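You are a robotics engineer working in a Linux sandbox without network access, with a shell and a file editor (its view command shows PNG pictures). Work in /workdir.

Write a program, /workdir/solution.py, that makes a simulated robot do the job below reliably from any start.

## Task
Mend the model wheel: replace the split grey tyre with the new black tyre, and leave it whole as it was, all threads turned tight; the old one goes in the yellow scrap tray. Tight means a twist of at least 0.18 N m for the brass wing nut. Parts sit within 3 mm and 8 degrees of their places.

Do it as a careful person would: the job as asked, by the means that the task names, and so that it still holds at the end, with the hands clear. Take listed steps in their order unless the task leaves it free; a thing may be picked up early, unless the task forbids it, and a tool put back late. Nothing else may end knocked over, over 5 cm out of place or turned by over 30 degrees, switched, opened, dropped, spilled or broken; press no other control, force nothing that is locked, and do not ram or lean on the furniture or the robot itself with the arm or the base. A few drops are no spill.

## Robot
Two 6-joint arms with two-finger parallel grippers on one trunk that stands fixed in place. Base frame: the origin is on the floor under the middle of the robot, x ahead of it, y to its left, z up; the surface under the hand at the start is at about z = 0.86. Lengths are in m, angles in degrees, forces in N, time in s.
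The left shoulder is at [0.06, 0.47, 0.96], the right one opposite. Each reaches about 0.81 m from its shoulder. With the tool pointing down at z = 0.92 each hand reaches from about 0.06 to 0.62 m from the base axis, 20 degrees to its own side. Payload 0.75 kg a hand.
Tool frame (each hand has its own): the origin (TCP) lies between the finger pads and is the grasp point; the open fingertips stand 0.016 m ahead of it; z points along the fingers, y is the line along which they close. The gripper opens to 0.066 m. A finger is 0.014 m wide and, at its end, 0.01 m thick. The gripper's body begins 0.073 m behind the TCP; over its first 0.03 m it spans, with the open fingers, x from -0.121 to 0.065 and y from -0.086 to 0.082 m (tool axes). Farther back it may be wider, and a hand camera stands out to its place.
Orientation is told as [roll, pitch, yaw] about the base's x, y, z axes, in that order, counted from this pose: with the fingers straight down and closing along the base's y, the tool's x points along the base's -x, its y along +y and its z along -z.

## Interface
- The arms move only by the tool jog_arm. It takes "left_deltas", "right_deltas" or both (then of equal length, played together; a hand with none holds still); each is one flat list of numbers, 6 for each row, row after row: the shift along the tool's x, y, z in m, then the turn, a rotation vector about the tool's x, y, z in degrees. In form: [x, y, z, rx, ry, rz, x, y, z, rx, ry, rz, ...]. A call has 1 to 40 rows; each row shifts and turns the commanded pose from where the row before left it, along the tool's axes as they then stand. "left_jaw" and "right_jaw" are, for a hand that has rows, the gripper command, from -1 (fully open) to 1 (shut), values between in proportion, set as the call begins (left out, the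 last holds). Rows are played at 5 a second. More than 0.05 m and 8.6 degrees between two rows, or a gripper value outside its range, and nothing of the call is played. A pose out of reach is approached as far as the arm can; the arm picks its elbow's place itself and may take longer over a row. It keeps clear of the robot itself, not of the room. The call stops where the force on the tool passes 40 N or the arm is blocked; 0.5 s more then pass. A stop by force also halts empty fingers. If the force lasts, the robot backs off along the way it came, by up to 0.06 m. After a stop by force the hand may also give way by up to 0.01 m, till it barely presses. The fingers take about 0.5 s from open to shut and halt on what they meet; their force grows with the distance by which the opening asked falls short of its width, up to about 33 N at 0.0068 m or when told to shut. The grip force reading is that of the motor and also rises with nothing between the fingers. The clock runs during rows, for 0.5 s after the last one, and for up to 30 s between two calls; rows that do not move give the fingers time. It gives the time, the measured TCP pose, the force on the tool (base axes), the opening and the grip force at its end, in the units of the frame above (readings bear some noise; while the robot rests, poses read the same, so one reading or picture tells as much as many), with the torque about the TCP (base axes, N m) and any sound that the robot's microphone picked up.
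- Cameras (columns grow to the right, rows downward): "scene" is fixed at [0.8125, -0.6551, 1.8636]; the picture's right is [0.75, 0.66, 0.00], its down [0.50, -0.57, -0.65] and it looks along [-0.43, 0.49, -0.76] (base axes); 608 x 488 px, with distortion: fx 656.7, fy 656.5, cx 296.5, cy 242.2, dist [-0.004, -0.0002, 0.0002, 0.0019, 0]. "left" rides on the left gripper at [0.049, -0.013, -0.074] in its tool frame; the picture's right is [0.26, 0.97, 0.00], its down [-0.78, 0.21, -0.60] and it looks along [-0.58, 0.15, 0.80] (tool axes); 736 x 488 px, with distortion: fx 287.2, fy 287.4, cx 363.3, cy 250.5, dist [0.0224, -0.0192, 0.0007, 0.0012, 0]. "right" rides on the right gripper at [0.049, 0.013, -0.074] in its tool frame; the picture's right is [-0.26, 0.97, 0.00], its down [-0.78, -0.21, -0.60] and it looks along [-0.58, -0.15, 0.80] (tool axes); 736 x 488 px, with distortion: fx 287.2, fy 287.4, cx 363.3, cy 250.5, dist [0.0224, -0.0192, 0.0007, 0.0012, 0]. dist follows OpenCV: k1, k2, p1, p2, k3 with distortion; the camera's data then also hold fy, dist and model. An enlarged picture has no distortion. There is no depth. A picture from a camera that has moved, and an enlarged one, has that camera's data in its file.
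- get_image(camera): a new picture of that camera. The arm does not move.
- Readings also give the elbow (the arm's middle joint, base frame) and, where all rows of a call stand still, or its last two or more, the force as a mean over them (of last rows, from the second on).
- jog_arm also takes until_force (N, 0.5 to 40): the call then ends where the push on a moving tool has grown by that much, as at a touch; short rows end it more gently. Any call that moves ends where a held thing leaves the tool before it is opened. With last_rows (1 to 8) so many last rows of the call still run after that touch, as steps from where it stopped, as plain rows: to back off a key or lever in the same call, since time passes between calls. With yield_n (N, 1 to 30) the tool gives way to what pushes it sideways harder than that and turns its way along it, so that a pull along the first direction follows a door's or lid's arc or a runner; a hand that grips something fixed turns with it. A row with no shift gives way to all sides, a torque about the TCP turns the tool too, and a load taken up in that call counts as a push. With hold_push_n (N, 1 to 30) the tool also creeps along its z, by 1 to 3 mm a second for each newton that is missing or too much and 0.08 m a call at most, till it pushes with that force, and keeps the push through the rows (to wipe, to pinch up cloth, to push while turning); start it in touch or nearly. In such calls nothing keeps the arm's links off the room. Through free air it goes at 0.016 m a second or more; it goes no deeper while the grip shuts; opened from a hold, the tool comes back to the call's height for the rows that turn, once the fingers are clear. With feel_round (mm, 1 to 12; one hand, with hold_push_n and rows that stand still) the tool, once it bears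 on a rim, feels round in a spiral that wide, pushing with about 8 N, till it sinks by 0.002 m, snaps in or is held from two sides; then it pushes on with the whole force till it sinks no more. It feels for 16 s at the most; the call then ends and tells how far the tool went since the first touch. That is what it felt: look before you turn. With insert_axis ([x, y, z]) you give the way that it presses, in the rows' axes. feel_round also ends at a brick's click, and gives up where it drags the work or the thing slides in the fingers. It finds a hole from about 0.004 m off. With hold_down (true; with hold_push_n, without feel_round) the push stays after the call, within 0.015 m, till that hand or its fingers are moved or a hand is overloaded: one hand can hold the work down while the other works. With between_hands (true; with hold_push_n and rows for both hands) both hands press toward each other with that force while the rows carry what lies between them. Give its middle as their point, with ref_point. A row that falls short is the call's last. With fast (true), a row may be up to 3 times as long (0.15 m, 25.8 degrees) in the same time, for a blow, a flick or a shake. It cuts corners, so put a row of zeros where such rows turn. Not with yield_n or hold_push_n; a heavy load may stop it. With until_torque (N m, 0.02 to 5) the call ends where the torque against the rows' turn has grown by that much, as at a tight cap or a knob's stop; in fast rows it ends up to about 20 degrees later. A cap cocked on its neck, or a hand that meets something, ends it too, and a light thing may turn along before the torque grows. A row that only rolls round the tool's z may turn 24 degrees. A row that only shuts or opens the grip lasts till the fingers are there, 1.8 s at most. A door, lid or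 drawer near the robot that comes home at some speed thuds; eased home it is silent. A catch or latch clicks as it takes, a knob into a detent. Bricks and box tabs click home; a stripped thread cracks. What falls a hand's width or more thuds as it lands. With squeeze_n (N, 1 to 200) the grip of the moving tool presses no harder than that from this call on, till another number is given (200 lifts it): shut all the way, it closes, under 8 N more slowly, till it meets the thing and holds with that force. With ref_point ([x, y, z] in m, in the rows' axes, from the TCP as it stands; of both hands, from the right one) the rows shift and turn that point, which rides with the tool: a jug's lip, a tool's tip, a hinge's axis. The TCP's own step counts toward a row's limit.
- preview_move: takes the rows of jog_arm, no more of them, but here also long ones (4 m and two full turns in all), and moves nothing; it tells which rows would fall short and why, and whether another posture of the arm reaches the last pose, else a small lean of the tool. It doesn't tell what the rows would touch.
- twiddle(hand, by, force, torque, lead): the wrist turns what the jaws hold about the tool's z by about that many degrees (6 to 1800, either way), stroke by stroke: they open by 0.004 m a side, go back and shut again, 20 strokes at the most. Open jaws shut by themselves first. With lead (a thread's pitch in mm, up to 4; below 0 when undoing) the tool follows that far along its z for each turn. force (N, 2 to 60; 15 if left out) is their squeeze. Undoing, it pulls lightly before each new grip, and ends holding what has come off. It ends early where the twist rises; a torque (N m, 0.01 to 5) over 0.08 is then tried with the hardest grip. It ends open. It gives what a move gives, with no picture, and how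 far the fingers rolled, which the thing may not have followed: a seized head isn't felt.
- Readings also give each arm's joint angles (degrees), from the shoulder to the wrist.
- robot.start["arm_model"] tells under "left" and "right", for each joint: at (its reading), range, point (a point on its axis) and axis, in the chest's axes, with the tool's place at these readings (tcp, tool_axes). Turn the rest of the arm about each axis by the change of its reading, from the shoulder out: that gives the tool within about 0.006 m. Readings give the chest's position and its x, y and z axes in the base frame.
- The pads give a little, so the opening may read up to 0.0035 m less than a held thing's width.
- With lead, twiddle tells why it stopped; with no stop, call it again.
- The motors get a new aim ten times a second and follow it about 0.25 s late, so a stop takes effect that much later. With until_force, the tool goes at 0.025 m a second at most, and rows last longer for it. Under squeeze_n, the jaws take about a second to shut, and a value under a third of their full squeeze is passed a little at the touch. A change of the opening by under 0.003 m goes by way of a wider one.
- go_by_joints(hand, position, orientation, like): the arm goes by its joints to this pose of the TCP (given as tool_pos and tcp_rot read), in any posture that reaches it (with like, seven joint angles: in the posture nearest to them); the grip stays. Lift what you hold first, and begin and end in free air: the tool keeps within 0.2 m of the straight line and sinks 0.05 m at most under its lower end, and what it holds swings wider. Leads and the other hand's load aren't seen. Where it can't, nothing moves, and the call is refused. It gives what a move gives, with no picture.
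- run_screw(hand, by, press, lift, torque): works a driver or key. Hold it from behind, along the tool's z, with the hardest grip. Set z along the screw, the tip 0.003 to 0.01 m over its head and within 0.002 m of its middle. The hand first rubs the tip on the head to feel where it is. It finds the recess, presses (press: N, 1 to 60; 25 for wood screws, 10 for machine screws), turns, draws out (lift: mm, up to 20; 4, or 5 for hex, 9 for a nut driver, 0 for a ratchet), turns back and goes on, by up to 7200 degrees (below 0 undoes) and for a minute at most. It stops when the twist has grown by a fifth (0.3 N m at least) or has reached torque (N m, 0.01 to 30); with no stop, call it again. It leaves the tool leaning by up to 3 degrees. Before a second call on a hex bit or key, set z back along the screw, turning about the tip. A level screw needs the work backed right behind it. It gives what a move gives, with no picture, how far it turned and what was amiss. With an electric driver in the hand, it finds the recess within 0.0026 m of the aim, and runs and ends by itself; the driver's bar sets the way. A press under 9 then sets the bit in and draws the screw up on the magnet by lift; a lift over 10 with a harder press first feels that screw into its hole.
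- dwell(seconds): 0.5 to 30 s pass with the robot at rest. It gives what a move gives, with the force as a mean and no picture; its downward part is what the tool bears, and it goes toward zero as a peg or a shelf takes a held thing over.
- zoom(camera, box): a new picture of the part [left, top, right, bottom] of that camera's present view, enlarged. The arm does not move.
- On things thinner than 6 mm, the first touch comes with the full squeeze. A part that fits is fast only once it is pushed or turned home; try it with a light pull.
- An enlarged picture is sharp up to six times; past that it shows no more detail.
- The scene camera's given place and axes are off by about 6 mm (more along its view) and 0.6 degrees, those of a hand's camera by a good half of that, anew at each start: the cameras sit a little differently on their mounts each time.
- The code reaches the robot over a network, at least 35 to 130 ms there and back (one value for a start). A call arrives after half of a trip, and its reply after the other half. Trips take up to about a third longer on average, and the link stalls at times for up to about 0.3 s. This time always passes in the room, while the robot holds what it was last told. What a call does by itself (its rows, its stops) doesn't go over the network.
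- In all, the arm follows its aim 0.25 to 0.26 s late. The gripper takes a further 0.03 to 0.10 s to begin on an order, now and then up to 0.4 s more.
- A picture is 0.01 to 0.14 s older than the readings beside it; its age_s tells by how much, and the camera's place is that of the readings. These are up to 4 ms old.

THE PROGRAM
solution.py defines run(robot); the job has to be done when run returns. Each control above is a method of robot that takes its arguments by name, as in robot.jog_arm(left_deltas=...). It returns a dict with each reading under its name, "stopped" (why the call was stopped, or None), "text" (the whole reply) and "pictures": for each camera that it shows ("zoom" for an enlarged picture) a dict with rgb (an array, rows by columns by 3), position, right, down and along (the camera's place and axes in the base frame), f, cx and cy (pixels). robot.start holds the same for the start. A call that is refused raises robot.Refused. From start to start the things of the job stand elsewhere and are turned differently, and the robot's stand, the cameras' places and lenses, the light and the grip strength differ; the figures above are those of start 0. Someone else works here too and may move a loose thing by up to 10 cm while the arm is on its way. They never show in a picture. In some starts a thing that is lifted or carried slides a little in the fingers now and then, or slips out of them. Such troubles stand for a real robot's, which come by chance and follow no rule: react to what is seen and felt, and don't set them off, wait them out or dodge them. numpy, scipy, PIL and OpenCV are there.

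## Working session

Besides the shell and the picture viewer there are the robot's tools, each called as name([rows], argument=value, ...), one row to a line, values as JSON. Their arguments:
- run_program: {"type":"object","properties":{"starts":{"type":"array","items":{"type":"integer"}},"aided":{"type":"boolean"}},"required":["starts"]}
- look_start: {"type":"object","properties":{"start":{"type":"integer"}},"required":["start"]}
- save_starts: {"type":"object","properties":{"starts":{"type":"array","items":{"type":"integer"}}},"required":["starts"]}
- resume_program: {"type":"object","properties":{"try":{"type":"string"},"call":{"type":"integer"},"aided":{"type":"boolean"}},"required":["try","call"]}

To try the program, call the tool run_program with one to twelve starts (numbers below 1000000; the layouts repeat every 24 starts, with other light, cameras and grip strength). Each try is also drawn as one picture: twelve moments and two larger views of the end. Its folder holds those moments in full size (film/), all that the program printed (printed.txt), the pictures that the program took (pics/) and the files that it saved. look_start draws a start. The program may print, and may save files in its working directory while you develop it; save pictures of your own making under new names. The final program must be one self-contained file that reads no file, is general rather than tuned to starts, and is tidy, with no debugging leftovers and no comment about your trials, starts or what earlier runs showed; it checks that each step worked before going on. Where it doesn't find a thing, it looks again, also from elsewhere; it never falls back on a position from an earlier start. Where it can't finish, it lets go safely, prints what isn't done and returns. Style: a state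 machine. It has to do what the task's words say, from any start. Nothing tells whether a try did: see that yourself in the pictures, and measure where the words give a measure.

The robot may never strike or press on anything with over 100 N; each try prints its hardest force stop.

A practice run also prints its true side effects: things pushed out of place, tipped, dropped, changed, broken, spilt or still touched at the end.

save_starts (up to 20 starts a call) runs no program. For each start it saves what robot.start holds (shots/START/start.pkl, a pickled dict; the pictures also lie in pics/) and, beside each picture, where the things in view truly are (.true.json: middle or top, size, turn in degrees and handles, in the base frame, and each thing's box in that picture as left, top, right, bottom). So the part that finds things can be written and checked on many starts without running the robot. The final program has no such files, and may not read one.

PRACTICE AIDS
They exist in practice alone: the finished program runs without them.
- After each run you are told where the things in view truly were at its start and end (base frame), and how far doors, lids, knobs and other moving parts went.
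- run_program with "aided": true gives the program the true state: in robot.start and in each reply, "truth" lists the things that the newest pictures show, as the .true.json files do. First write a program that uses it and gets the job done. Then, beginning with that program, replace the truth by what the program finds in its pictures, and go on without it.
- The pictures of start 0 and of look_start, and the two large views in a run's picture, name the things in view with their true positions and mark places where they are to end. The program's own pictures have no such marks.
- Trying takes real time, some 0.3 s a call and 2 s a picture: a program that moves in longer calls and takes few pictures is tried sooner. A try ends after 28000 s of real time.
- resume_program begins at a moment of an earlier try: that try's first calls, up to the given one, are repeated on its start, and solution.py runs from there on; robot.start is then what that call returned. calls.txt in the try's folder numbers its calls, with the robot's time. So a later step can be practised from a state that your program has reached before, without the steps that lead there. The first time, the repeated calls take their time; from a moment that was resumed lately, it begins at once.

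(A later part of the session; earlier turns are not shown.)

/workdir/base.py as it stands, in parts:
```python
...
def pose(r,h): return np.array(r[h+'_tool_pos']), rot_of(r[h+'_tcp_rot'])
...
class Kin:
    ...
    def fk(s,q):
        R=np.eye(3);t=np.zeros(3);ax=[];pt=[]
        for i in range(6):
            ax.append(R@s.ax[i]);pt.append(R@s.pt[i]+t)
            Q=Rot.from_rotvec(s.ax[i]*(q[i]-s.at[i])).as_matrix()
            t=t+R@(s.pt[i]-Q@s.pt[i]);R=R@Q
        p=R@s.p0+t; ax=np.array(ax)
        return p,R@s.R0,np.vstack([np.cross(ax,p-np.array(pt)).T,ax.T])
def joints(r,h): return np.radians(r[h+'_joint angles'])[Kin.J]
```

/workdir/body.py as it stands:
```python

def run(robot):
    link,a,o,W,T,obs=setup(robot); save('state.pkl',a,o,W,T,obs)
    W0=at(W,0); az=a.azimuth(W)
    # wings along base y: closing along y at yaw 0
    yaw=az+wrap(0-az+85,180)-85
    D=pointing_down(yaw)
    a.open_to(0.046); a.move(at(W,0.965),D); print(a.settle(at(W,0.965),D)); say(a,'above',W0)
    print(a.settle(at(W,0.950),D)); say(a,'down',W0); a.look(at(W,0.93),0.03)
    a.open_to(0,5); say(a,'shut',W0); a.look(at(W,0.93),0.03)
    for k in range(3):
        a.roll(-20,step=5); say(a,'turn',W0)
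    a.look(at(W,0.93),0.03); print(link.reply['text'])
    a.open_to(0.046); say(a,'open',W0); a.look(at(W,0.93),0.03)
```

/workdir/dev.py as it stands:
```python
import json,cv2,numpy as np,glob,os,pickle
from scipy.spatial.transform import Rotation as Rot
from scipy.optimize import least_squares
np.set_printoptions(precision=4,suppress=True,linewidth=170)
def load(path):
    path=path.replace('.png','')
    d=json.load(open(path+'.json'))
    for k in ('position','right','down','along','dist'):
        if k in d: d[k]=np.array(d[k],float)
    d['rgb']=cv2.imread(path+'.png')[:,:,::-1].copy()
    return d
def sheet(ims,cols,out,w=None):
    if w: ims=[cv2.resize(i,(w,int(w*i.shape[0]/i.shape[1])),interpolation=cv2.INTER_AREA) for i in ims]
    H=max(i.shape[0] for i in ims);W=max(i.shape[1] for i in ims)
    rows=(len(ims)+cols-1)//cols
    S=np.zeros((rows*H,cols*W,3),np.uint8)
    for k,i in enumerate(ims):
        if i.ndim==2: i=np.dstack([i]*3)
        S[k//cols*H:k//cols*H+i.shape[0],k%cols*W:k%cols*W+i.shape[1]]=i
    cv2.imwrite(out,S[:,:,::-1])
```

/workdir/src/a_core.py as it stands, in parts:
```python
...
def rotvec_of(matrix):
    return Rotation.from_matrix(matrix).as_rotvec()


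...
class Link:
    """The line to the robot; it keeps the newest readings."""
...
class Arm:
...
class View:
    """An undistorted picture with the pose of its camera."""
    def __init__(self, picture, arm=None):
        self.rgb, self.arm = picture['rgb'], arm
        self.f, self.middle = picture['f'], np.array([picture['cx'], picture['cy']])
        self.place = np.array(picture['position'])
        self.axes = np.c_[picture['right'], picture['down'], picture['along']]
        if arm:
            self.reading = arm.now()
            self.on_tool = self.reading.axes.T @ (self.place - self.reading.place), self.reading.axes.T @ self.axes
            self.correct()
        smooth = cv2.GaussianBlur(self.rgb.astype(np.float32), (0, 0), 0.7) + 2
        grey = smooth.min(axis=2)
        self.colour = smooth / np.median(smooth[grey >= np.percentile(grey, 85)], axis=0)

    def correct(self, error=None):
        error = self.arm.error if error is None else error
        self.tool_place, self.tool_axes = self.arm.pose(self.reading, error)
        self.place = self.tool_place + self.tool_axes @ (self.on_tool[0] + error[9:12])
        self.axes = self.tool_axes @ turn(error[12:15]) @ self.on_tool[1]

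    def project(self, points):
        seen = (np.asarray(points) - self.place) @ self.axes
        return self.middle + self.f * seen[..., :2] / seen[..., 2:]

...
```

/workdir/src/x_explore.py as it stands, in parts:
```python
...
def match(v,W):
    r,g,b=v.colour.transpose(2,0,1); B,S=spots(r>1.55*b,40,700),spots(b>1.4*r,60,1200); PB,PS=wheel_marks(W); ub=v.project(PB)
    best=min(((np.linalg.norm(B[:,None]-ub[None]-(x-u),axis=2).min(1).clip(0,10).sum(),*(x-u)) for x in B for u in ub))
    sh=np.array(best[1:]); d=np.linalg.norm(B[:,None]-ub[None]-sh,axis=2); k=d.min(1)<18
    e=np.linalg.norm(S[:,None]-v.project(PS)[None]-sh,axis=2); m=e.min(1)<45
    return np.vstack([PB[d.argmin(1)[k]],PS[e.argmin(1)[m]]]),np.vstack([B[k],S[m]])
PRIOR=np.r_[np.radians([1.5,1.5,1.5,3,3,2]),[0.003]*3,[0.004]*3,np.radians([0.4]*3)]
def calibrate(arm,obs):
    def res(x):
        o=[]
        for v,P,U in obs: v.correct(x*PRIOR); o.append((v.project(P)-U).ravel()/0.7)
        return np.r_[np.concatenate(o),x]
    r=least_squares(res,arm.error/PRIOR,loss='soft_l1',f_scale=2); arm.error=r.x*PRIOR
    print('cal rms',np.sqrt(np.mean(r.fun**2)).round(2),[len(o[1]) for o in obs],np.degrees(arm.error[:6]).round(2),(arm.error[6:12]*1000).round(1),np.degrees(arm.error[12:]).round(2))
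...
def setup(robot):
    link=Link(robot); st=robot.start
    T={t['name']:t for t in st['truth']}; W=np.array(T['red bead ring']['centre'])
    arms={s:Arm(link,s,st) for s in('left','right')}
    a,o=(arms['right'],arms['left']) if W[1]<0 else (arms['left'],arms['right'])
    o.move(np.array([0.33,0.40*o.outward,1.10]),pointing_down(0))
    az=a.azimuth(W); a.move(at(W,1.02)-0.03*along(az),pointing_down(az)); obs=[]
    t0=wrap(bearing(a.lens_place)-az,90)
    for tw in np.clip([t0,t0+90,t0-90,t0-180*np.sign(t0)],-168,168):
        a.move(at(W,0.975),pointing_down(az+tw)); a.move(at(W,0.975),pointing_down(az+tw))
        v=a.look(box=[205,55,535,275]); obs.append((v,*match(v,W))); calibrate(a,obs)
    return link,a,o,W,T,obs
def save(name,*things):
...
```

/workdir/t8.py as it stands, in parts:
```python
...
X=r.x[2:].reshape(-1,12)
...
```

run_program(starts=[4], aided=true)

```text
start 4: the program ran to its end; ended at 69 s after 57 calls; force stops 0; side effects: none; picture: runs/012_start4/film.png
truly, at the start (base frame, m): new black tyre middle [0.332, -0.074, 0.872], turned 77.0 degrees; red bead ring middle [0.4, -0.07, 0.922], turned -90.0 degrees; brass wing nut middle [0.4, -0.07, 0.935], turned -90.0 degrees; split grey tyre middle [0.4, -0.07, 0.906], turned -90.0 degrees; yellow scrap tray top [0.403, 0.079, 0.864], turned -65.0 degrees; yellow scrap tray middle [0.403, 0.079, 0.872], turned -65.0 degrees; failed grey print with shifted layers middle [0.556, -0.169, 0.867], turned 164.0 degrees; right catch of the spare battery middle [0.596, -0.05, 0.919], slid to -0.0 (shut 0.0, open 0.003); battery charger plug middle [0.65, 0.148, 0.96], turned 0.0 degrees; battery charger cord middle [0.625, 0.09, 0.874]; spare drill battery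 middle [0.63, -0.05, 0.918], turned 0.0 degrees; battery charger middle [0.63, -0.07, 0.884], turned 0.0 degrees
truly, at the end (base frame, m): new black tyre middle [0.332, -0.074, 0.872], turned 77.0 degrees; red bead ring middle [0.4, -0.07, 0.922], turned -90.0 degrees; brass wing nut middle [0.4, -0.07, 0.935], turned -90.0 degrees; split grey tyre middle [0.4, -0.07, 0.906], turned -90.0 degrees; yellow scrap tray top [0.403, 0.079, 0.864], turned -65.0 degrees; silver wheel rim middle [0.4, -0.07, 0.912], turned -90.0 degrees; yellow scrap tray middle [0.403, 0.079, 0.872], turned -65.0 degrees; right catch of the spare battery middle [0.596, -0.05, 0.919], slid to -0.0 (shut 0.0, open 0.003); failed grey print with shifted layers middle [0.556, -0.169, 0.867], turned 164.0 degrees; spare drill battery middle [0.63, -0.05, 0.918], turned 0.0 degrees; battery charger middle [0.63, -0.07, 0.884], turned 0.0 degrees; battery charger cord middle [0.625, 0.09, 0.874]; battery charger plug middle [0.65, 0.148, 0.96], turned 0.0 degrees; wooden backing block middle [0.65, -0.29, 0.879], turned 94.0 degrees; failed green print with shifted layers middle [0.765, -0.008, 0.864], turned 90.0 degrees; failed purple print with shifted layers middle [0.776, 0.038, 0.866], turned 127.0 degrees
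truly, parts that move: right catch of the spare battery slides from 0 (shut) to 3 (open) mm: -0 at the start, -0 to -0 on the way, -0 at the end
cal rms 0.39 [12] [-0.92 -0.87  0.57  3.32 -0.34 -1.89] [-0.8 -2.3 -0.6  2.6 -3.8  1. ] [-0.12 -0.02 -0.03]
cal rms 0.35 [12, 13] [-0.99 -0.72  0.38  3.5  -0.64 -1.98] [-0.4 -2.  -0.5  4.3 -4.6  0.7] [ 0.2   0.14 -0.03]
cal rms 0.48 [12, 13, 13] [-0.72 -0.93  1.75  3.49 -1.86 -1.8 ] [ 1.7 -2.9 -3.   4.4 -4.5 -7.2] [ 0.16  0.2  -0.01]
cal rms 0.5 [12, 13, 13, 12] [-0.74 -0.71  0.17  3.49 -0.48 -1.78] [ 1.3 -3.2 -8.4  4.5 -4.5 -6.3] [ 0.16  0.16 -0.02]
False
above t=48 p=[ -0.3   0.8 964.7] tilt=[-0.  -0.2] yaw=-0 q6=52 gap=45.9 F=[-1.1 -0.3  0.9] Tz=0.0  
False
down t=57 p=[ -0.7   0.9 951.9] tilt=[0.3 0.2] yaw=-0 q6=52 gap=45.9 F=[2.  0.7 0.8] Tz=0.0  
shut t=60 p=[ -1.4   0.1 953.1] tilt=[0.2 0.2] yaw=0 q6=52 gap=0.0 F=[-4.9 -5.4 -2.4] Tz=0.0  
turn t=62 p=[ -1.1   0.5 955. ] tilt=[0.2 0.2] yaw=20 q6=32 gap=0.0 F=[-4.9 -7.4 -1.5] Tz=-0.01  
turn t=64 p=[ -1.1   0.7 954.6] tilt=[0.2 0.3] yaw=40 q6=12 gap=0.0 F=[-5.1 -5.9 -2.3] Tz=0.0  
turn t=65 p=[ -1.1   0.7 954.6] tilt=[0.2 0.3] yaw=60 q6=-8 gap=0.0 F=[ 0.3 -0.4  0.8] Tz=-0.03  
clock: 66.2
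left_tool_pos: [0.3282, 0.4012, 1.0971]
left_tcp_rot: [-0.6, 0.2, 0.3]
left_ft_force: [1.6, -0.4, 0.1]
left_mean force: [0.76, -0.01, 0.21]
left_torque: [0.02, 0.03, 0.0]
left_finger_gap: 0.066
left_grip_force: 0.1
left_joint angles: [14.0, -15.2, 0.0, 99.2, 0.6, 96.1, 14.3]
left_elbow: [0.0409, 0.4738, 1.2638]
right_tool_pos: [0.4012, -0.0702, 0.9577]
right_tcp_rot: [-3.3, 1.1, 58.7]
right_ft_force: [0.1, -0.7, 0.4]
right_mean force: [-0.2, -0.16, 0.32]
right_torque: [0.06, 0.04, -0.01]
right_finger_gap: 0.0
right_grip_force: 25.8
right_joint angles: [50.8, 37.0, 0.0, 54.3, -3.5, 89.5, -7.9]
right_elbow: [0.2049, -0.2922, 1.1649]
right joints allow a turn about the tool's z of: [180.0, -160.0]
chest position: [0.0001, 0.0001, 0.96]
chest axes: [[1.0, 0.0, 0.0], [0.0, 1.0, 0.0], [0.0, 0.0, 1.0]]
open t=68 p=[ -0.8   0.8 954.1] tilt=[0.3 0.3] yaw=60 q6=-8 gap=46.0 F=[3.4 4.  2. ] Tz=-0.03
```

```bash
cd /workdir && python - <<'EOF'
from dev import *
h,W,st,log=pickle.load(open('runs/010_start0/log.pkl','rb'))
ims=[(255*(e['pic']['rgb']/255.)**0.6).astype(np.uint8) for e in log[4:]]
print([e['r'][h+'_finger_gap'] for e in log])
sheet(ims,2,'tmp/a.png')
EOF
```

```text
[0.0659, 0.0659, 0.0659, 0.0659, 0.0659, 0.0403, 0.013, 0.0]
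```

View /workdir/tmp/a.png

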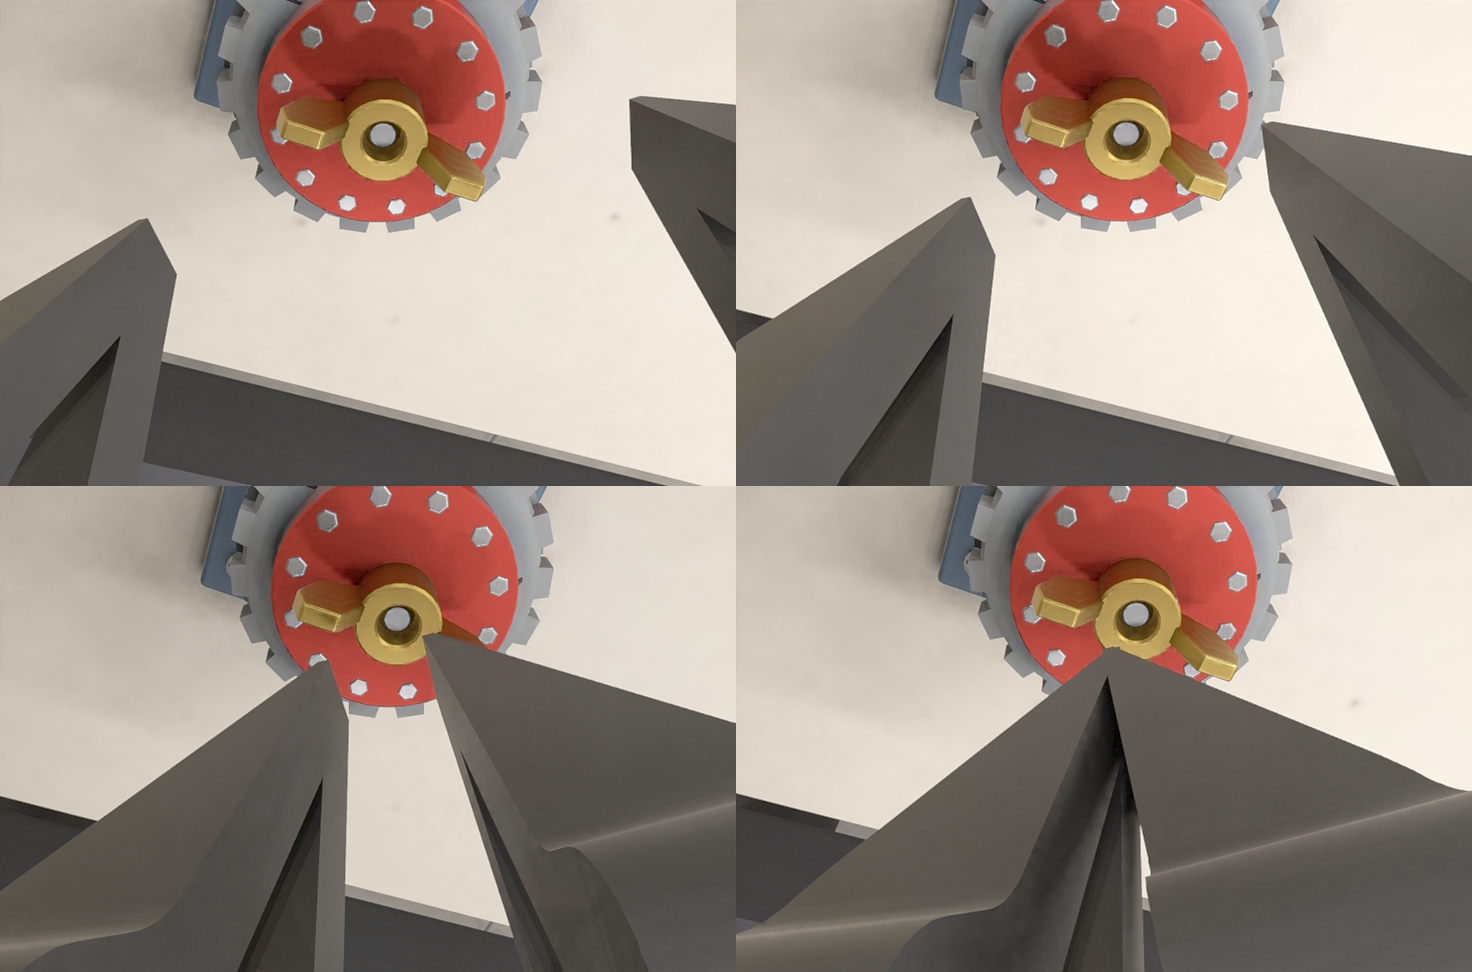

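```bash
cd /workdir && cat > lib.py <<'EOF'
import sys,pickle
from dev import *
G={}
def use(*files):
    for f in files: exec(compile(open(f).read(),f,'exec'),G)
    return G
class FakeRobot:
    def __init__(s,start): s.start=start
EOF
cat >> src/x_explore.py <<'EOF'
def tip_corners(gap,x=0.008):
    return np.array([[x,-gap/2,0.016],[x,gap/2,0.016]])
def find_tips(views):
    view=views[0]
    light=np.max([v.colour.max(axis=2) for v in views],axis=0)
    dark=cv2.morphologyEx((light<0.62).astype(np.uint8),cv2.MORPH_OPEN,np.ones((2,2),np.uint8))
    labels=cv2.connectedComponents(dark,connectivity=4)[1]
    found=[]
    for corner in tip_corners(view.reading.gap):
        out=np.sign(corner[1])
        see=lambda d: view.project(view.tool_place+view.tool_axes@(corner+d))
        pixel=see([0,0,0]); way=sum((see(d)-pixel)/np.linalg.norm(see(d)-pixel) for d in([0.001,0,0],[0,-out*0.001,0]))
        body=np.clip(see([-0.002,out*0.002,-0.014]),0,np.array(dark.shape[::-1])-1).astype(int)
        rows,cols=np.nonzero((labels==labels[body[1],body[0]])&(dark>0)); P=np.c_[cols,rows]
        P=P[np.linalg.norm(P-pixel,axis=1)<110]
        found.append(P[np.argsort(P@way)[-3:]].mean(axis=0))
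    return np.array(found)
EOF
cat > t10.py <<'EOF'
from lib import *
globals().update(use('src/a_core.py','src/x_explore.py'))
D=[];ims=[]
for s in [0,5,10,17]:
    h,W,st,log=pickle.load(open(f'runs/010_start{s}/log.pkl','rb'))
    st=pickle.load(open(f'shots/{s}/start.pkl','rb')); link=Link(FakeRobot(st)); a=Arm(link,h,st); V=[]
    for e in log[:4]:
        link.reply=e['r']; V.append(View(e['pic'],a))
    obs=[]
    for v in V: v.correct(); obs.append((v,*match(v,W))); calibrate(a,obs)
    a.error[11]=0; V[0].correct(); U=find_tips(V); D.append((a,obs,U))
    im=np.max([v.rgb for v in V],0).copy()
    for u in U: cv2.circle(im,tuple(u.round().astype(int)),3,(0,255,0),1)
    ims.append(im)
def res(X):
    o=[]
    for i,(a,obs,U) in enumerate(D):
        x=X[1+15*i:16+15*i]
        for v,P,Q in obs: v.correct(x*PRIOR); o.append((v.project(P)-Q).ravel()/0.7)
        o.append((v.project(v.tool_place+tip_corners(v.reading.gap,X[0]/1000)@v.tool_axes.T)-U).ravel()/0.5); o.append(x)
    return np.concatenate(o)
r=least_squares(res,np.r_[8,np.concatenate([d[0].error/PRIOR for d in D])],loss='soft_l1',f_scale=2)
print(r.x[0])
for i,(a,obs,U) in enumerate(D):
    e=r.x[1+15*i:16+15*i]*PRIOR; v=obs[0][0]; v.correct(e); print(np.degrees(e[:6]).round(2),(e[6:12]*1000).round(1),np.degrees(e[12:]).round(2),(v.project(v.tool_place+tip_corners(v.reading.gap,r.x[0]/1000)@v.tool_axes.T)-U).ravel())
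sheet(ims,2,'tmp/a.png',w=600)
EOF
python t10.py | grep -v '^cal'
```

```text
7.992275037867992
[ 0.35 -0.01 -0.72  0.13  1.4   2.27] [ 4.4 -2.7 -2.8  0.2 -2.8  6. ] [0.14 0.08 0.35] [-0.5738  9.1414 -2.3045 10.7589]
[ 0.    0.51 -1.25 -1.47 -0.31  0.01] [-7.8 -2.7 -1.2  3.5 -1.9  1.9] [ 0.11 -0.04 -0.4 ] [2.0933 3.6293 0.5037 3.9016]
[ 2.67  0.73 -1.3  -5.35 -2.22 -0.62] [-4.4  3.3  1.2 -0.  -0.7 -3.1] [0.27 0.32 0.  ] [ 0.8724  4.0845 -1.3874  3.6267]
[ 0.09  0.41 -0.36 -1.34  1.53 -1.57] [ 2.5  2.2  2.3 -2.6  3.8  5. ] [ 0.21  0.16 -0.04] [ 0.6335  6.215  -2.4713  8.5513]
```

```bash
cd /workdir && sed -i "s/,loss='soft_l1',f_scale=2)\$/,method='lm')/" t10.py && python t10.py | grep -v '^cal'
```

```text
8.014970523626927
[ 0.27  0.03 -0.77  0.13  1.42  2.15] [ 3.9 -2.3 -2.7  0.2 -2.6  6. ] [0.18 0.06 0.39] [-0.5196  9.0169 -2.8192 10.5449]
[ 0.16  0.32 -1.04 -1.48 -0.31  0.19] [-6.2 -2.3 -1.8  3.4 -1.9  2. ] [ 0.08 -0.01 -0.38] [1.9418 3.7403 0.9619 3.9652]
[ 2.7   1.05 -1.57 -5.36 -2.28 -0.55] [-4.7  4.3  3.  -0.1 -0.9 -2.9] [ 0.19  0.33 -0.03] [ 0.9585  3.9667 -0.7913  3.6493]
[ 0.07  0.4  -0.48 -1.33  1.67 -1.64] [ 2.4  2.3  1.5 -2.6  3.9  4.9] [0.25 0.14 0.  ] [ 0.6353  6.1326 -2.9788  8.3499]
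```

View /workdir/tmp/a.png

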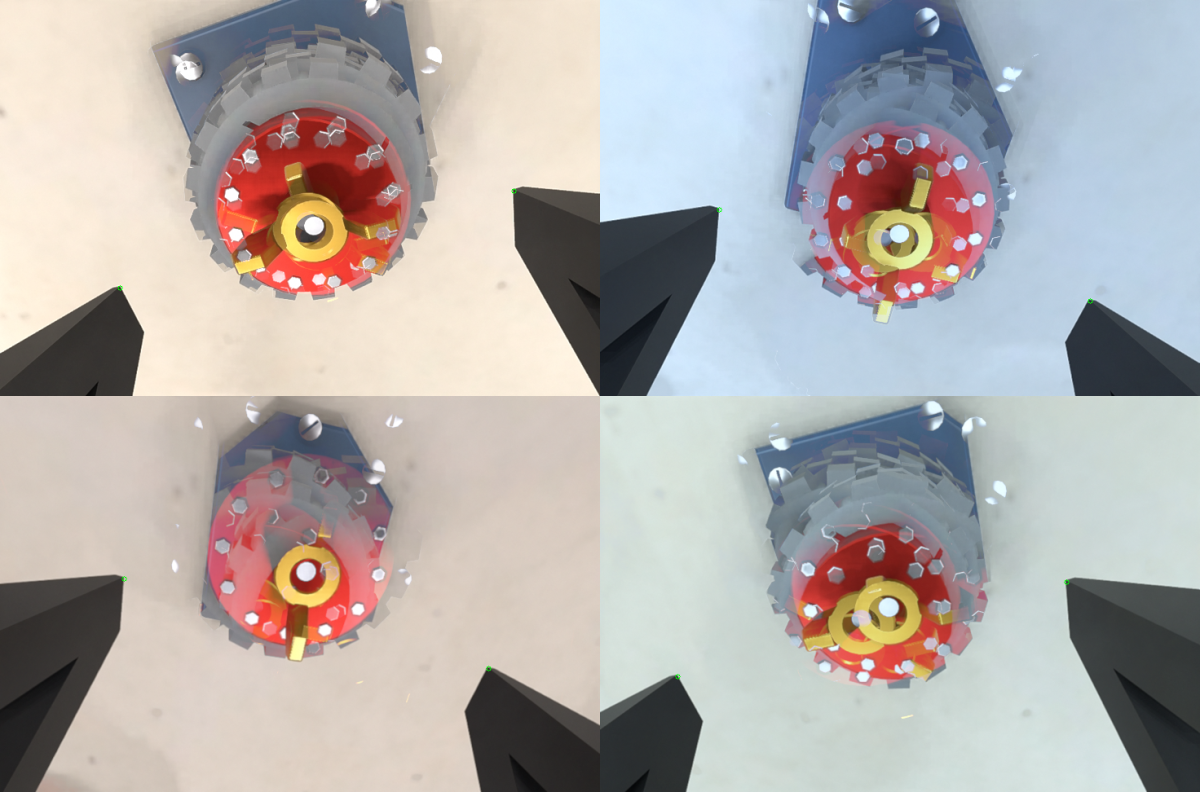

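```bash
cd /workdir && cat >> t10.py <<'EOF'
for a,obs,U in D:
    print(a.lens_place*1000)
    for v,_,_ in obs: print('  ',v.on_tool[0]*1000,np.degrees(rotvec_of(v.on_tool[1]@a.lens_axes.T)).round(2),v.f,v.middle)
print(log[0]['pic']['position'],log[0]['pic']['right'])
EOF
python t10.py | grep -v '^cal'; cat runs/012_start4/pics/*zoom.json | head -c 1500
```

```text
8.014970523626927
[ 0.27  0.03 -0.77  0.13  1.42  2.15] [ 3.9 -2.3 -2.7  0.2 -2.6  6. ] [0.18 0.06 0.39] [-0.5196  9.0169 -2.8192 10.5449]
[ 0.16  0.32 -1.04 -1.48 -0.31  0.19] [-6.2 -2.3 -1.8  3.4 -1.9  2. ] [ 0.08 -0.01 -0.38] [1.9418 3.7403 0.9619 3.9652]
[ 2.7   1.05 -1.57 -5.36 -2.28 -0.55] [-4.7  4.3  3.  -0.1 -0.9 -2.9] [ 0.19  0.33 -0.03] [ 0.9585  3.9667 -0.7913  3.6493]
[ 0.07  0.4  -0.48 -1.33  1.67 -1.64] [ 2.4  2.3  1.5 -2.6  3.9  4.9] [0.25 0.14 0.  ] [ 0.6353  6.1326 -2.9788  8.3499]
[ 48.8033  12.8195 -74.3916]
   [ 49.2478  12.9862 -74.2861] [ 0.   -0.04  0.08] 701.0 [364.5 426.5]
   [ 48.67    13.2453 -74.5   ] [-0.13 -0.02  0.01] 701.0 [364.5 426.5]
   [ 47.9985  12.727  -74.024 ] [-0.03 -0.2  -0.  ] 701.0 [364.5 426.5]
   [ 48.185   12.3906 -74.3805] [ 0.03 -0.18  0.08] 701.0 [364.5 426.5]
[ 48.6172 -13.1156 -73.4199]
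   [ 48.6169 -13.0864 -73.4397] [ 0.06  0.04 -0.03] 701.0 [364.5 426.5]
   [ 48.3347 -12.8402 -73.3874] [-0.08  0.05 -0.03] 701.0 [364.5 426.5]
   [ 48.2943 -12.7413 -73.4098] [-0.07  0.12 -0.04] 701.0 [364.5 426.5]
   [ 48.4842 -12.6086 -73.7505] [ 0.04 -0.03  0.08] 701.0 [364.5 426.5]
[ 48.4163 -12.9883 -73.3444]
   [ 48.9028 -12.8317 -73.435 ] [ 0.03 -0.05 -0.01] 701.0 [364.5 426.5]
   [ 48.7776 -13.0132 -73.3774] [-0.07 -0.02 -0.01] 701.0 [364.5 426.5]
   [ 48.4332 -12.9563 -73.2541] [-0.03 -0.   -0.06] 701.0 [364.5 426.5]
   [ 48.2272 -12.6158 -73.4215] [-0.06  0.04 -0.02] 701.0 [364.5 426.5]
[ 49.2795  12.8452 -74.5353]
   [ 49.3477  13.1162 -74.3635] [ 0.1  -0.01 -0.05] 701.0 [364.5 426.5]
   [ 48.367   13.7025 -74.2539] [ 0.06  0.06 -0.03] 701.0 [364.5 426.5]
   [ 48.069   12.7578 -74.1869] [-0.05  0.03  0.  ] 701.0 [364.5 426.5]
   [ 48.2472  12.433  -74.0988] [ 0.01 -0.03 -0.01] 701.0 [364.5 426.5]
[ 0.3505 -0.0551  1.046 ] [0.2536 0.9673 0.0006]
{"position": [0.3506, -0.0685, 1.0497], "right": [0.0122, 0.9999, 0.0026], "down": [0.8032, -0.0113, 0.5956], "along": [0.5956, -0.0052, -0.8033], "f": 637.0, "cx": 354.1, "cy": 432.1, "age_s": 0.017}{"position": [0.4015, -0.1165, 1.0463], "right": [-0.999, 0.0254, -0.0365], "down": [0.0006, 0.8287, 0.5597], "along": [0.0444, 0.5591, -0.8279], "f": 637.0, "cx": 354.1, "cy": 432.1, "age_s": 0.018}{"position": [0.4013, -0.0159, 1.0392], "right": [0.9989, -0.0334, 0.0333], "down": [-0.0469, -0.7652, 0.6421], "along": [0.0041, -0.643, -0.7659], "f": 637.0, "cx": 354.1, "cy": 432.1, "age_s": 0.035}{"position": [0.4502, -0.0689, 1.0568], "right": [-0.0388, -0.998, 0.0503], "down": [-0.8227, 0.0605, 0.5653], "along": [-0.5672, -0.0196, -0.8233], "f": 637.0, "cx": 354.1, "cy": 432.1, "age_s": 0.035}{"position": [0.3503, -0.0537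, 1.0263], "right": [0.273, 0.9614, -0.0336], "down": [0.747, -0.1899, 0.6372], "along": [0.6061, -0.199, -0.77], "f": 933.8, "cx": 325.9, "cy": 387.3, "age_s": 0.037}{"position": [0.3496, -0.054, 1.0281], "right": [0.2734, 0.9612, -0.0355], "down": [0.7477, -0.1891, 0.6364], "along": [0.605, -0.2006, -0.7705], "f": 939.8, "cx": 319.2, "cy": 389.7, "age_s": 0.047}{"position": [0.3619, -0.1019, 1.0321], "right": [-0.6922, 0.7192, -0.0609], "down": [0.555, 0.5843, 0.5921], "along": [0.4614, 0.376, -0.8035], "f": 946.3, "cx": 328.5, "cy": 402.4, "age_s": 0.016}{"position": [0.3623, -0.1019, 1.0316], "right": [-0.696, 0.7155, -0.0618], "down": [0.551, 0.5871, 0.593
```

```bash
cd /workdir && cat > t11.py <<'EOF'
from dev import *
from base import *
for run in ['005_start4','005_start9','004_start4']:
    h,am,st,log=pickle.load(open(f'runs/{run}/log.pkl','rb')); K=Kin(st,h); print(run)
    nom=np.array([0.0486,0.013 if h=='right' else -0.013,-0.074])
    for e in log[:170]:
        if 'pic' not in e: continue
        p,R=pose(e['r'],h); pf,Rf,_=K.fk(joints(e['r'],h)); pic=e['pic']
        print(str(e['tag'])[:28].ljust(28),((pic['position']-p-R@nom)*1000).round(1),((pf-p)*1000).round(1),((pic['position']-pf-Rf@nom)*1000).round(1))
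EOF
python t11.py | head -55
```

```text
005_start4
a                            [ 0.2 -0.4  0.3] [0.2 0.2 0.1] [-0.1 -0.7  0.2]
('yaw', 45)                  [-0.1 -0.5  0.3] [-0.2  0.2 -0.2] [ 0.2 -0.8  0.5]
('yaw', 90)                  [-0.1 -0.4  0.4] [ 0.4 -0.2  0.2] [-0.4 -0.3  0.2]
('yaw', 135)                 [-0.2 -0.4  0.5] [-0.  -0.1  0.2] [-0.3 -0.2  0.3]
('yaw', 180)                 [-0.1 -0.4  0.5] [ 0.4  0.  -0. ] [-0.4 -0.4  0.5]
('yaw', 90)                  [ 0.2 -0.5  0.4] [-0.1  0.   0.1] [ 0.3 -0.5  0.3]
('yaw', 0)                   [ 0.  -0.6  0.5] [-0.1  0.1  0.3] [ 0.1 -0.8  0.2]
('yaw', -45)                 [-0.1 -0.7  0.3] [-0.1 -0.   0.3] [-0.1 -0.7 -0.1]
('yaw', -90)                 [-0.  -0.4  0.6] [0.1 0.2 0.3] [-0.2 -0.6  0.2]
('yaw', 0)                   [-0.2 -0.8  0.5] [0.1 0.2 0.4] [-0.2 -0.9  0.2]
('pos', (-0.04, 0, 0))       [-0.  -0.7 -0.2] [-0.2 -0.1 -0.9] [ 0.1 -0.7  0.6]
('pos', (0, -0.04, 0))       [-0.1 -0.5  0.3] [0.  0.1 0. ] [-0.1 -0.7  0.2]
('pos', (-0.03, -0.03, 0.04) [ 0.  -0.7  0.3] [-0.   0.2  0.1] [ 0.  -0.9  0.1]
('pos', (-0.06, -0.06, 0.0)) [-0.3 -1.1 -0.3] [-0.   0.2  0.1] [-0.2 -1.2 -0.3]
('pos', (0, 0, -0.012))      [ 0.1 -0.2  0.3] [ 0.3  0.1 -0.2] [-0.3 -0.4  0.6]
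('tilt', (0, -20, 0))        [ 0.2 -0.8  0.4] [-0.  -0.3  0.2] [ 0.2 -0.5  0.1]
('tilt', (20, 0, 0))         [-0.5 -0.6  0.5] [-0.5 -0.   0.1] [-0.1 -0.6  0.4]
('tilt', (0, 10, 0))         [-0.2 -0.7  0.4] [-0.5  0.1 -0. ] [ 0.3 -0.8  0.4]
005_start9
a                            [-1.  -0.5 -1.2] [ 0.2 -0.2  0.1] [-1.  -0.3 -1.1]
('yaw', -45)                 [-0.8  0.7 -1.2] [0.1 0.1 0.7] [-0.8  0.6 -1.9]
('yaw', -90)                 [-0.3  1.  -2.3] [0.1 0.  0.6] [-0.4  0.9 -2.9]
('yaw', -135)                [ 0.2  0.5 -1.7] [-0.  -0.4 -0.4] [ 0.1  0.9 -1.3]
('yaw', -180)                [ 0.9  0.1 -1.5] [ 0.2  0.  -0.7] [ 0.7  0.1 -0.8]
('yaw', -90)                 [-0.4  1.1 -1.4] [ 0.2  0.2 -0.4] [-0.6  1.  -1.1]
('yaw', 0)                   [-0.8 -0.4 -3.7] [ 0.5  0.  -0.2] [-1.3 -0.4 -3.5]
('yaw', 45)                  [-0.9 -0.7 -1.4] [0.3 0.1 0.6] [-1.2 -0.9 -2. ]
('yaw', 90)                  [-0.3 -1.  -1.9] [ 0.2  0.1 -0.2] [-0.5 -1.1 -1.7]
('yaw', 0)                   [-1.3 -0.2 -1.3] [0.2 0.2 0.2] [-1.5 -0.4 -1.4]
('pos', (-0.04, 0, 0))       [-1.4 -0.2 -2. ] [-0.3 -0.5  0.3] [-1.   0.1 -2.2]
('pos', (0, 0.04, 0))        [-1.6  0.  -1.4] [-0.3 -0.  -0.2] [-1.4  0.  -1.3]
('pos', (-0.03, 0.03, 0.04)) [-0.9 -0.  -1. ] [0.3 0.  0.5] [-1.2 -0.1 -1.5]
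('pos', (-0.06, 0.06, 0.0))  [-1.6 -0.  -1.6] [ 0.1 -0.2 -0.3] [-1.6  0.2 -1.3]
('pos', (0, 0, -0.012))      [-0.8 -0.5 -1.1] [-0.2 -0.1 -0.5] [-0.7 -0.5 -0.7]
('tilt', (0, -20, 0))        [-0.9 -0.  -1.9] [ 0.1  0.2 -0.1] [-1.1 -0.2 -1.8]
('tilt', (-20, 0, 0))        [-1.4 -0.7 -1. ] [-0.5 -0.3 -0.2] [-1.1 -0.4 -0.9]
('tilt', (0, 10, 0))         [-1.3 -0.2  0.2] [0.2 0.2 0. ] [-1.5 -0.1  0.2]
004_start4
a                            [-0.4 -0.6 -0.1] [0.  0.3 0.1] [-0.3 -0.8 -0.1]
(0, 1.0)                     [-0.2 -0.6  0. ] [0.  0.  0.1] [-0.2 -0.7 -0. ]
(0, 0.0)                     [ 0.  -0.8  0. ] [ 0.7 -0.2 -0. ] [-0.6 -0.6  0.1]
(0, -1.0)                    [-0.1 -0.8  0.1] [ 0.3 -0.1 -0.5] [-0.5 -0.7  0.6]
(0, 0.0)                     [-0.2 -0.9  0.6] [-0.   0.   0.6] [-0.1 -0.9 -0. ]
(1, 1.5)                     [-0.1 -0.6  0.1] [ 0.3 -0.3  0.2] [-0.4 -0.4 -0. ]
(1, 0.0)                     [-0.3 -0.6  0.6] [-0.1  0.4 -0.2] [-0.3 -0.9  0.7]
(1, -1.5)                    [ 0.4 -0.6  0.4] [ 0.2 -0.1  0. ] [ 0.2 -0.7  0.4]
(1, 0.0)                     [-0.1 -0.6  0.3] [-0.2  0.2 -0.2] [ 0.  -0.8  0.4]
(2, 2.0)                     [ 0.  -0.5  0.1] [-0.1  0.3 -0.6] [ 0.2 -0.8  0.7]
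(2, 0.0)                     [-0.1 -0.9  0.3] [-0.1 -0.2 -0.4] [-0.  -0.8  0.7]
(2, -2.0)                    [ 0.1 -0.8  0.4] [-0.  -0.4  0. ] [ 0.1 -0.6  0.4]
(2, 0.0)                     [ 0.1 -0.8  0.1] [ 0.2 -0.1  0. ] [-0.1 -0.8  0.1]
(3, 3.0)                     [-0.4 -0.7  0.5] [ 0.1 -0.   0.1] [-0.4 -0.6  0.4]
(3, 0.0)                     [-0.2 -0.6  0.3] [0.  0.1 0.4] [-0.1 -0.8  0. ]
(3, -3.0)                    [ 0.3 -0.5  0.4] [ 0.3  0.3 -0.2] [ 0.1 -0.8  0.5]
```

```bash
cd /workdir && python - <<'EOF'
s=open('t10.py').read()
s=s[:s.index("for a,obs,U in D:\n    print(a.lens")]
s=s.replace("    obs=[]\n","""    obs=[]
    for v in V:
        if sys.argv[1]=='cam':
            v.reading.place=v.reading.place+v.reading.axes@v.on_tool[0]; v.reading.axes=v.reading.axes@v.on_tool[1]@a.lens_axes.T; v.reading.place=v.reading.place-v.reading.axes@a.lens_place
        v.on_tool=a.lens_place,a.lens_axes
""").replace("print(r.x[0])","print(r.x[0],np.sqrt(np.mean(r.fun**2)))")
open('t10.py','w').write(s)
EOF
python t10.py cam| grep -v '^cal';python t10.py tool| grep -v '^cal'
```

```text
8.483448348884782 0.8151273641875436
[ 0.5   0.16 -0.8   0.18  1.28  2.42] [ 4.7 -4.2 -2.5 -0.2 -3.5  5.4] [-0.15  0.2   0.28] [-1.0071  0.1802 -1.6425  0.5957]
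[ 0.18  0.03 -0.4  -1.45 -0.71  0.36] [-5.4 -2.8 -1.2  3.7 -1.3  1.8] [ 0.28 -0.11 -0.19] [ 1.0815  0.3068  0.9537 -0.0209]
[ 2.7  -0.09 -0.4  -5.36 -2.33 -0.48] [-3.1  1.7 -1.9  0.3 -0.1 -2.8] [0.45 0.2  0.13] [ 0.2795 -0.2948  1.2981 -0.1039]
[ 0.06  0.52 -0.35 -1.33  1.38 -1.55] [ 1.9  1.9  2.8 -3.   3.3  4.6] [ 0.04  0.31 -0.13] [ 0.4613  0.3444 -1.2889  0.9156]
8.311502603197763 0.8113333769513811
[0.09 0.16 0.2  0.21 0.34 2.06] [ 2.7 -1.2  2.7 -0.2 -3.5  5.5] [-0.16  0.06  0.27] [-1.2128  0.0526 -1.3813  0.3259]
[ 1.32 -0.67  0.89 -1.52 -1.31  1.51] [ 3.8  1.7 -0.7  3.6 -1.5  1.8] [ 0.13 -0.1  -0.31] [-0.3443  0.2175 -0.8866  0.0354]
[ 2.66  0.   -1.16 -5.39 -1.63 -0.6 ] [-3.3  1.2 -5.4  0.2 -0.6 -3.1] [ 0.16  0.3  -0.01] [-0.2712  0.2085 -0.8019  0.1264]
[ 0.32  0.09 -0.22 -1.4   1.7  -1.3 ] [ 4.   1.9 -0.3 -3.2  3.3  5. ] [ 0.01  0.15 -0.16] [-1.5713 -0.2068 -1.527  -0.0329]
```

```bash
cd /workdir && python - <<'EOF'
s=open('src/a_core.py').read()
s=s.replace("""            self.on_tool = self.reading.axes.T @ (self.place - self.reading.place), self.reading.axes.T @ self.axes
""","")
s=s.replace("self.on_tool[0]","self.arm.lens_place").replace("self.on_tool[1]","self.arm.lens_axes")
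open('src/a_core.py','w').write(s)
s=open('src/x_explore.py').read()
s=s.replace("x=0.008)","x=0.0083)").replace("def calibrate(arm,obs):","def calibrate(arm,obs,tips=None):").replace("        return np.r_[np.concatenate(o),x]","""        if tips is not None: o.append((v.project(v.tool_place+tip_corners(v.reading.gap)@v.tool_axes.T)-tips).ravel()/0.7)
        return np.r_[np.concatenate(o),x]""").replace("loss='soft_l1',f_scale=2","method='lm'")
s=s.replace("    return link,a,o,W,T,obs","    calibrate(a,obs,find_tips([o[0] for o in obs]))\n    return link,a,o,W,T,obs")
open('src/x_explore.py','w').write(s)
EOF
cat src/a_core.py src/x_explore.py body.py > solution.py
```

```text
(no output)
```

run_program(starts=[4], aided=true)

```text
start 4: the program ran to its end; ended at 63 s after 51 calls; force stops 0; side effects: none; picture: runs/013_start4/film.png
truly, at the start (base frame, m): new black tyre middle [0.332, -0.074, 0.872], turned 77.0 degrees; red bead ring middle [0.4, -0.07, 0.922], turned -90.0 degrees; brass wing nut middle [0.4, -0.07, 0.935], turned -90.0 degrees; split grey tyre middle [0.4, -0.07, 0.906], turned -90.0 degrees; yellow scrap tray top [0.403, 0.079, 0.864], turned -65.0 degrees; yellow scrap tray middle [0.403, 0.079, 0.872], turned -65.0 degrees; failed grey print with shifted layers middle [0.556, -0.169, 0.867], turned 164.0 degrees; right catch of the spare battery middle [0.596, -0.05, 0.919], slid to -0.0 (shut 0.0, open 0.003); battery charger plug middle [0.65, 0.148, 0.96], turned 0.0 degrees; battery charger cord middle [0.625, 0.09, 0.874]; spare drill battery middle [0.63, -0.05, 0.918], turned 0.0 degrees; battery charger middle [0.63, -0.07, 0.884], turned 0.0 degrees
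truly, at the end (base frame, m): new black tyre middle [0.332, -0.074, 0.872], turned 77.0 degrees; red bead ring middle [0.4, -0.07, 0.922], turned -63.0 degrees; brass wing nut middle [0.4, -0.07, 0.935], turned -27.0 degrees; split grey tyre middle [0.4, -0.07, 0.906], turned -63.0 degrees; yellow scrap tray top [0.403, 0.079, 0.864], turned -65.0 degrees; silver wheel rim middle [0.4, -0.07, 0.911], turned -63.0 degrees; yellow scrap tray middle [0.403, 0.079, 0.872], turned -65.0 degrees; right catch of the spare battery middle [0.596, -0.05, 0.919], slid to -0.0 (shut 0.0, open 0.003); failed grey print with shifted layers middle [0.556, -0.169, 0.867], turned 164.0 degrees; spare drill battery middle [0.63, -0.05, 0.918], turned 0.0 degrees; battery charger middle [0.63, -0.07, 0.884], turned 0.0 degrees; battery charger cord middle [0.625, 0.09, 0.874]; battery charger plug middle [0.65, 0.148, 0.96], turned 0.0 degrees; wooden backing block middle [0.65, -0.29, 0.879], turned 94.0 degrees; failed green print with shifted layers middle [0.765, -0.008, 0.864], turned 90.0 degrees; failed purple print with shifted layers middle [0.776, 0.038, 0.866], turned 127.0 degrees
truly, parts that move: right catch of the spare battery slides from 0 (shut) to 3 (open) mm: -0 at the start, -0 to -0 on the way, -0 at the end
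cal rms 0.39 [12] [-0.86 -0.9   0.57  3.22 -0.29 -1.88] [-0.9 -2.3 -0.6  2.5 -3.6  1. ] [-0.13 -0.02 -0.04]
cal rms 0.35 [12, 13] [-1.01 -0.77  0.37  3.49 -0.55 -2.02] [-0.4 -2.1 -0.5  4.6 -3.8  0.9] [ 0.26  0.08 -0.04]
cal rms 0.5 [12, 13, 13] [-0.64 -1.41  1.77  3.44 -1.46 -1.69] [ 3.2 -2.8 -3.3  4.5 -3.7 -3.5] [ 0.19  0.2  -0.02]
cal rms 0.68 [12, 13, 13, 12] [-1.05 -1.5   1.51  3.52 -1.04 -2.08] [ 0.9 -0.  -6.1  4.6 -3.7 -4.1] [ 0.22  0.13 -0.04]
cal rms 0.89 [12, 13, 13, 12] [-0.86 -0.96 -0.09  3.5  -0.01 -1.81] [ 1.  -2.5 -4.9  4.7 -4.   0.4] [ 0.16  0.1  -0.13]
True
above t=41 p=[  0.2  -0.4 964.7] tilt=[-0.2  0. ] yaw=0 q6=52 gap=46.1 F=[4.4 5.  0.1] Tz=-0.03  
False
down t=51 p=[  0.2  -1.3 950.4] tilt=[0.4 0.3] yaw=0 q6=52 gap=46.1 F=[ 2.1  2.6 -1.8] Tz=0.0  
shut t=54 p=[ -0.2  -0.1 951.1] tilt=[0.5 0.5] yaw=0 q6=52 gap=32.6 F=[4.6 6.3 0. ] Tz=-0.02  
turn t=56 p=[ -0.2  -0.1 951.1] tilt=[0.6 0.5] yaw=20 q6=32 gap=32.6 F=[3.  5.8 0.7] Tz=-0.03  
turn t=58 p=[ -0.2  -0.1 951.2] tilt=[0.6 0.7] yaw=40 q6=12 gap=32.6 F=[6.4 6.6 0.1] Tz=-0.01  
turn t=59 p=[ -0.4   0.  951.2] tilt=[0.6 0.6] yaw=60 q6=-8 gap=32.6 F=[ 2.6  3.4 -0.5] Tz=0.03  
clock: 60.0
left_tool_pos: [0.3288, 0.4013, 1.0966]
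left_tcp_rot: [-0.6, 0.2, 0.3]
left_ft_force: [0.1, -0.6, -0.6]
left_mean force: [0.54, -0.42, 0.03]
left_torque: [0.03, 0.0, 0.0]
left_finger_gap: 0.066
left_grip_force: 0.1
left_joint angles: [13.9, -15.1, 0.0, 99.1, 0.6, 96.1, 14.2]
left_elbow: [0.041, 0.4737, 1.2643]
right_tool_pos: [0.4016, -0.0706, 0.9474]
right_tcp_rot: [-3.5, 0.7, 59.2]
right_ft_force: [2.6, 3.3, -0.4]
right_mean force: [2.96, 3.37, -0.2]
right_torque: [0.11, -0.02, -0.01]
right_finger_gap: 0.0326
right_grip_force: 33.6
right_joint angles: [50.8, 36.6, 0.0, 57.0, -3.6, 86.6, -8.2]
right_elbow: [0.2032, -0.2975, 1.1637]
right joints allow a turn about the tool's z of: [180.0, -160.0]
chest position: [0.0002, 0.0001, 0.96]
chest axes: [[1.0, 0.0, -0.0001], [0.0, 1.0, 0.0], [0.0001, 0.0, 1.0]]
open t=62 p=[ -0.5  -0.1 951.6] tilt=[0.7 0.7] yaw=60 q6=-8 gap=46.4 F=[4.6 5.3 0.4] Tz=-0.02
```

```bash
cd /workdir && cat > show.py <<'EOF'
from dev import *
import sys
run,a,b,cols,w=sys.argv[1],int(sys.argv[2]),int(sys.argv[3]),int(sys.argv[4]),int(sys.argv[5])
P=sorted(p for p in glob.glob(f'runs/{run}*/pics/*.png') if not os.path.basename(p).startswith('000'))
P=P[a:b if b else None]; print([os.path.basename(p)[:3] for p in P])
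sheet([(255*(load(p)['rgb']/255.)**0.8).astype(np.uint8) for p in P],cols,'tmp/a.png',w=w)
EOF
python show.py 013 4 0 2 700
```

```text
['047', '051', '057', '060']
```

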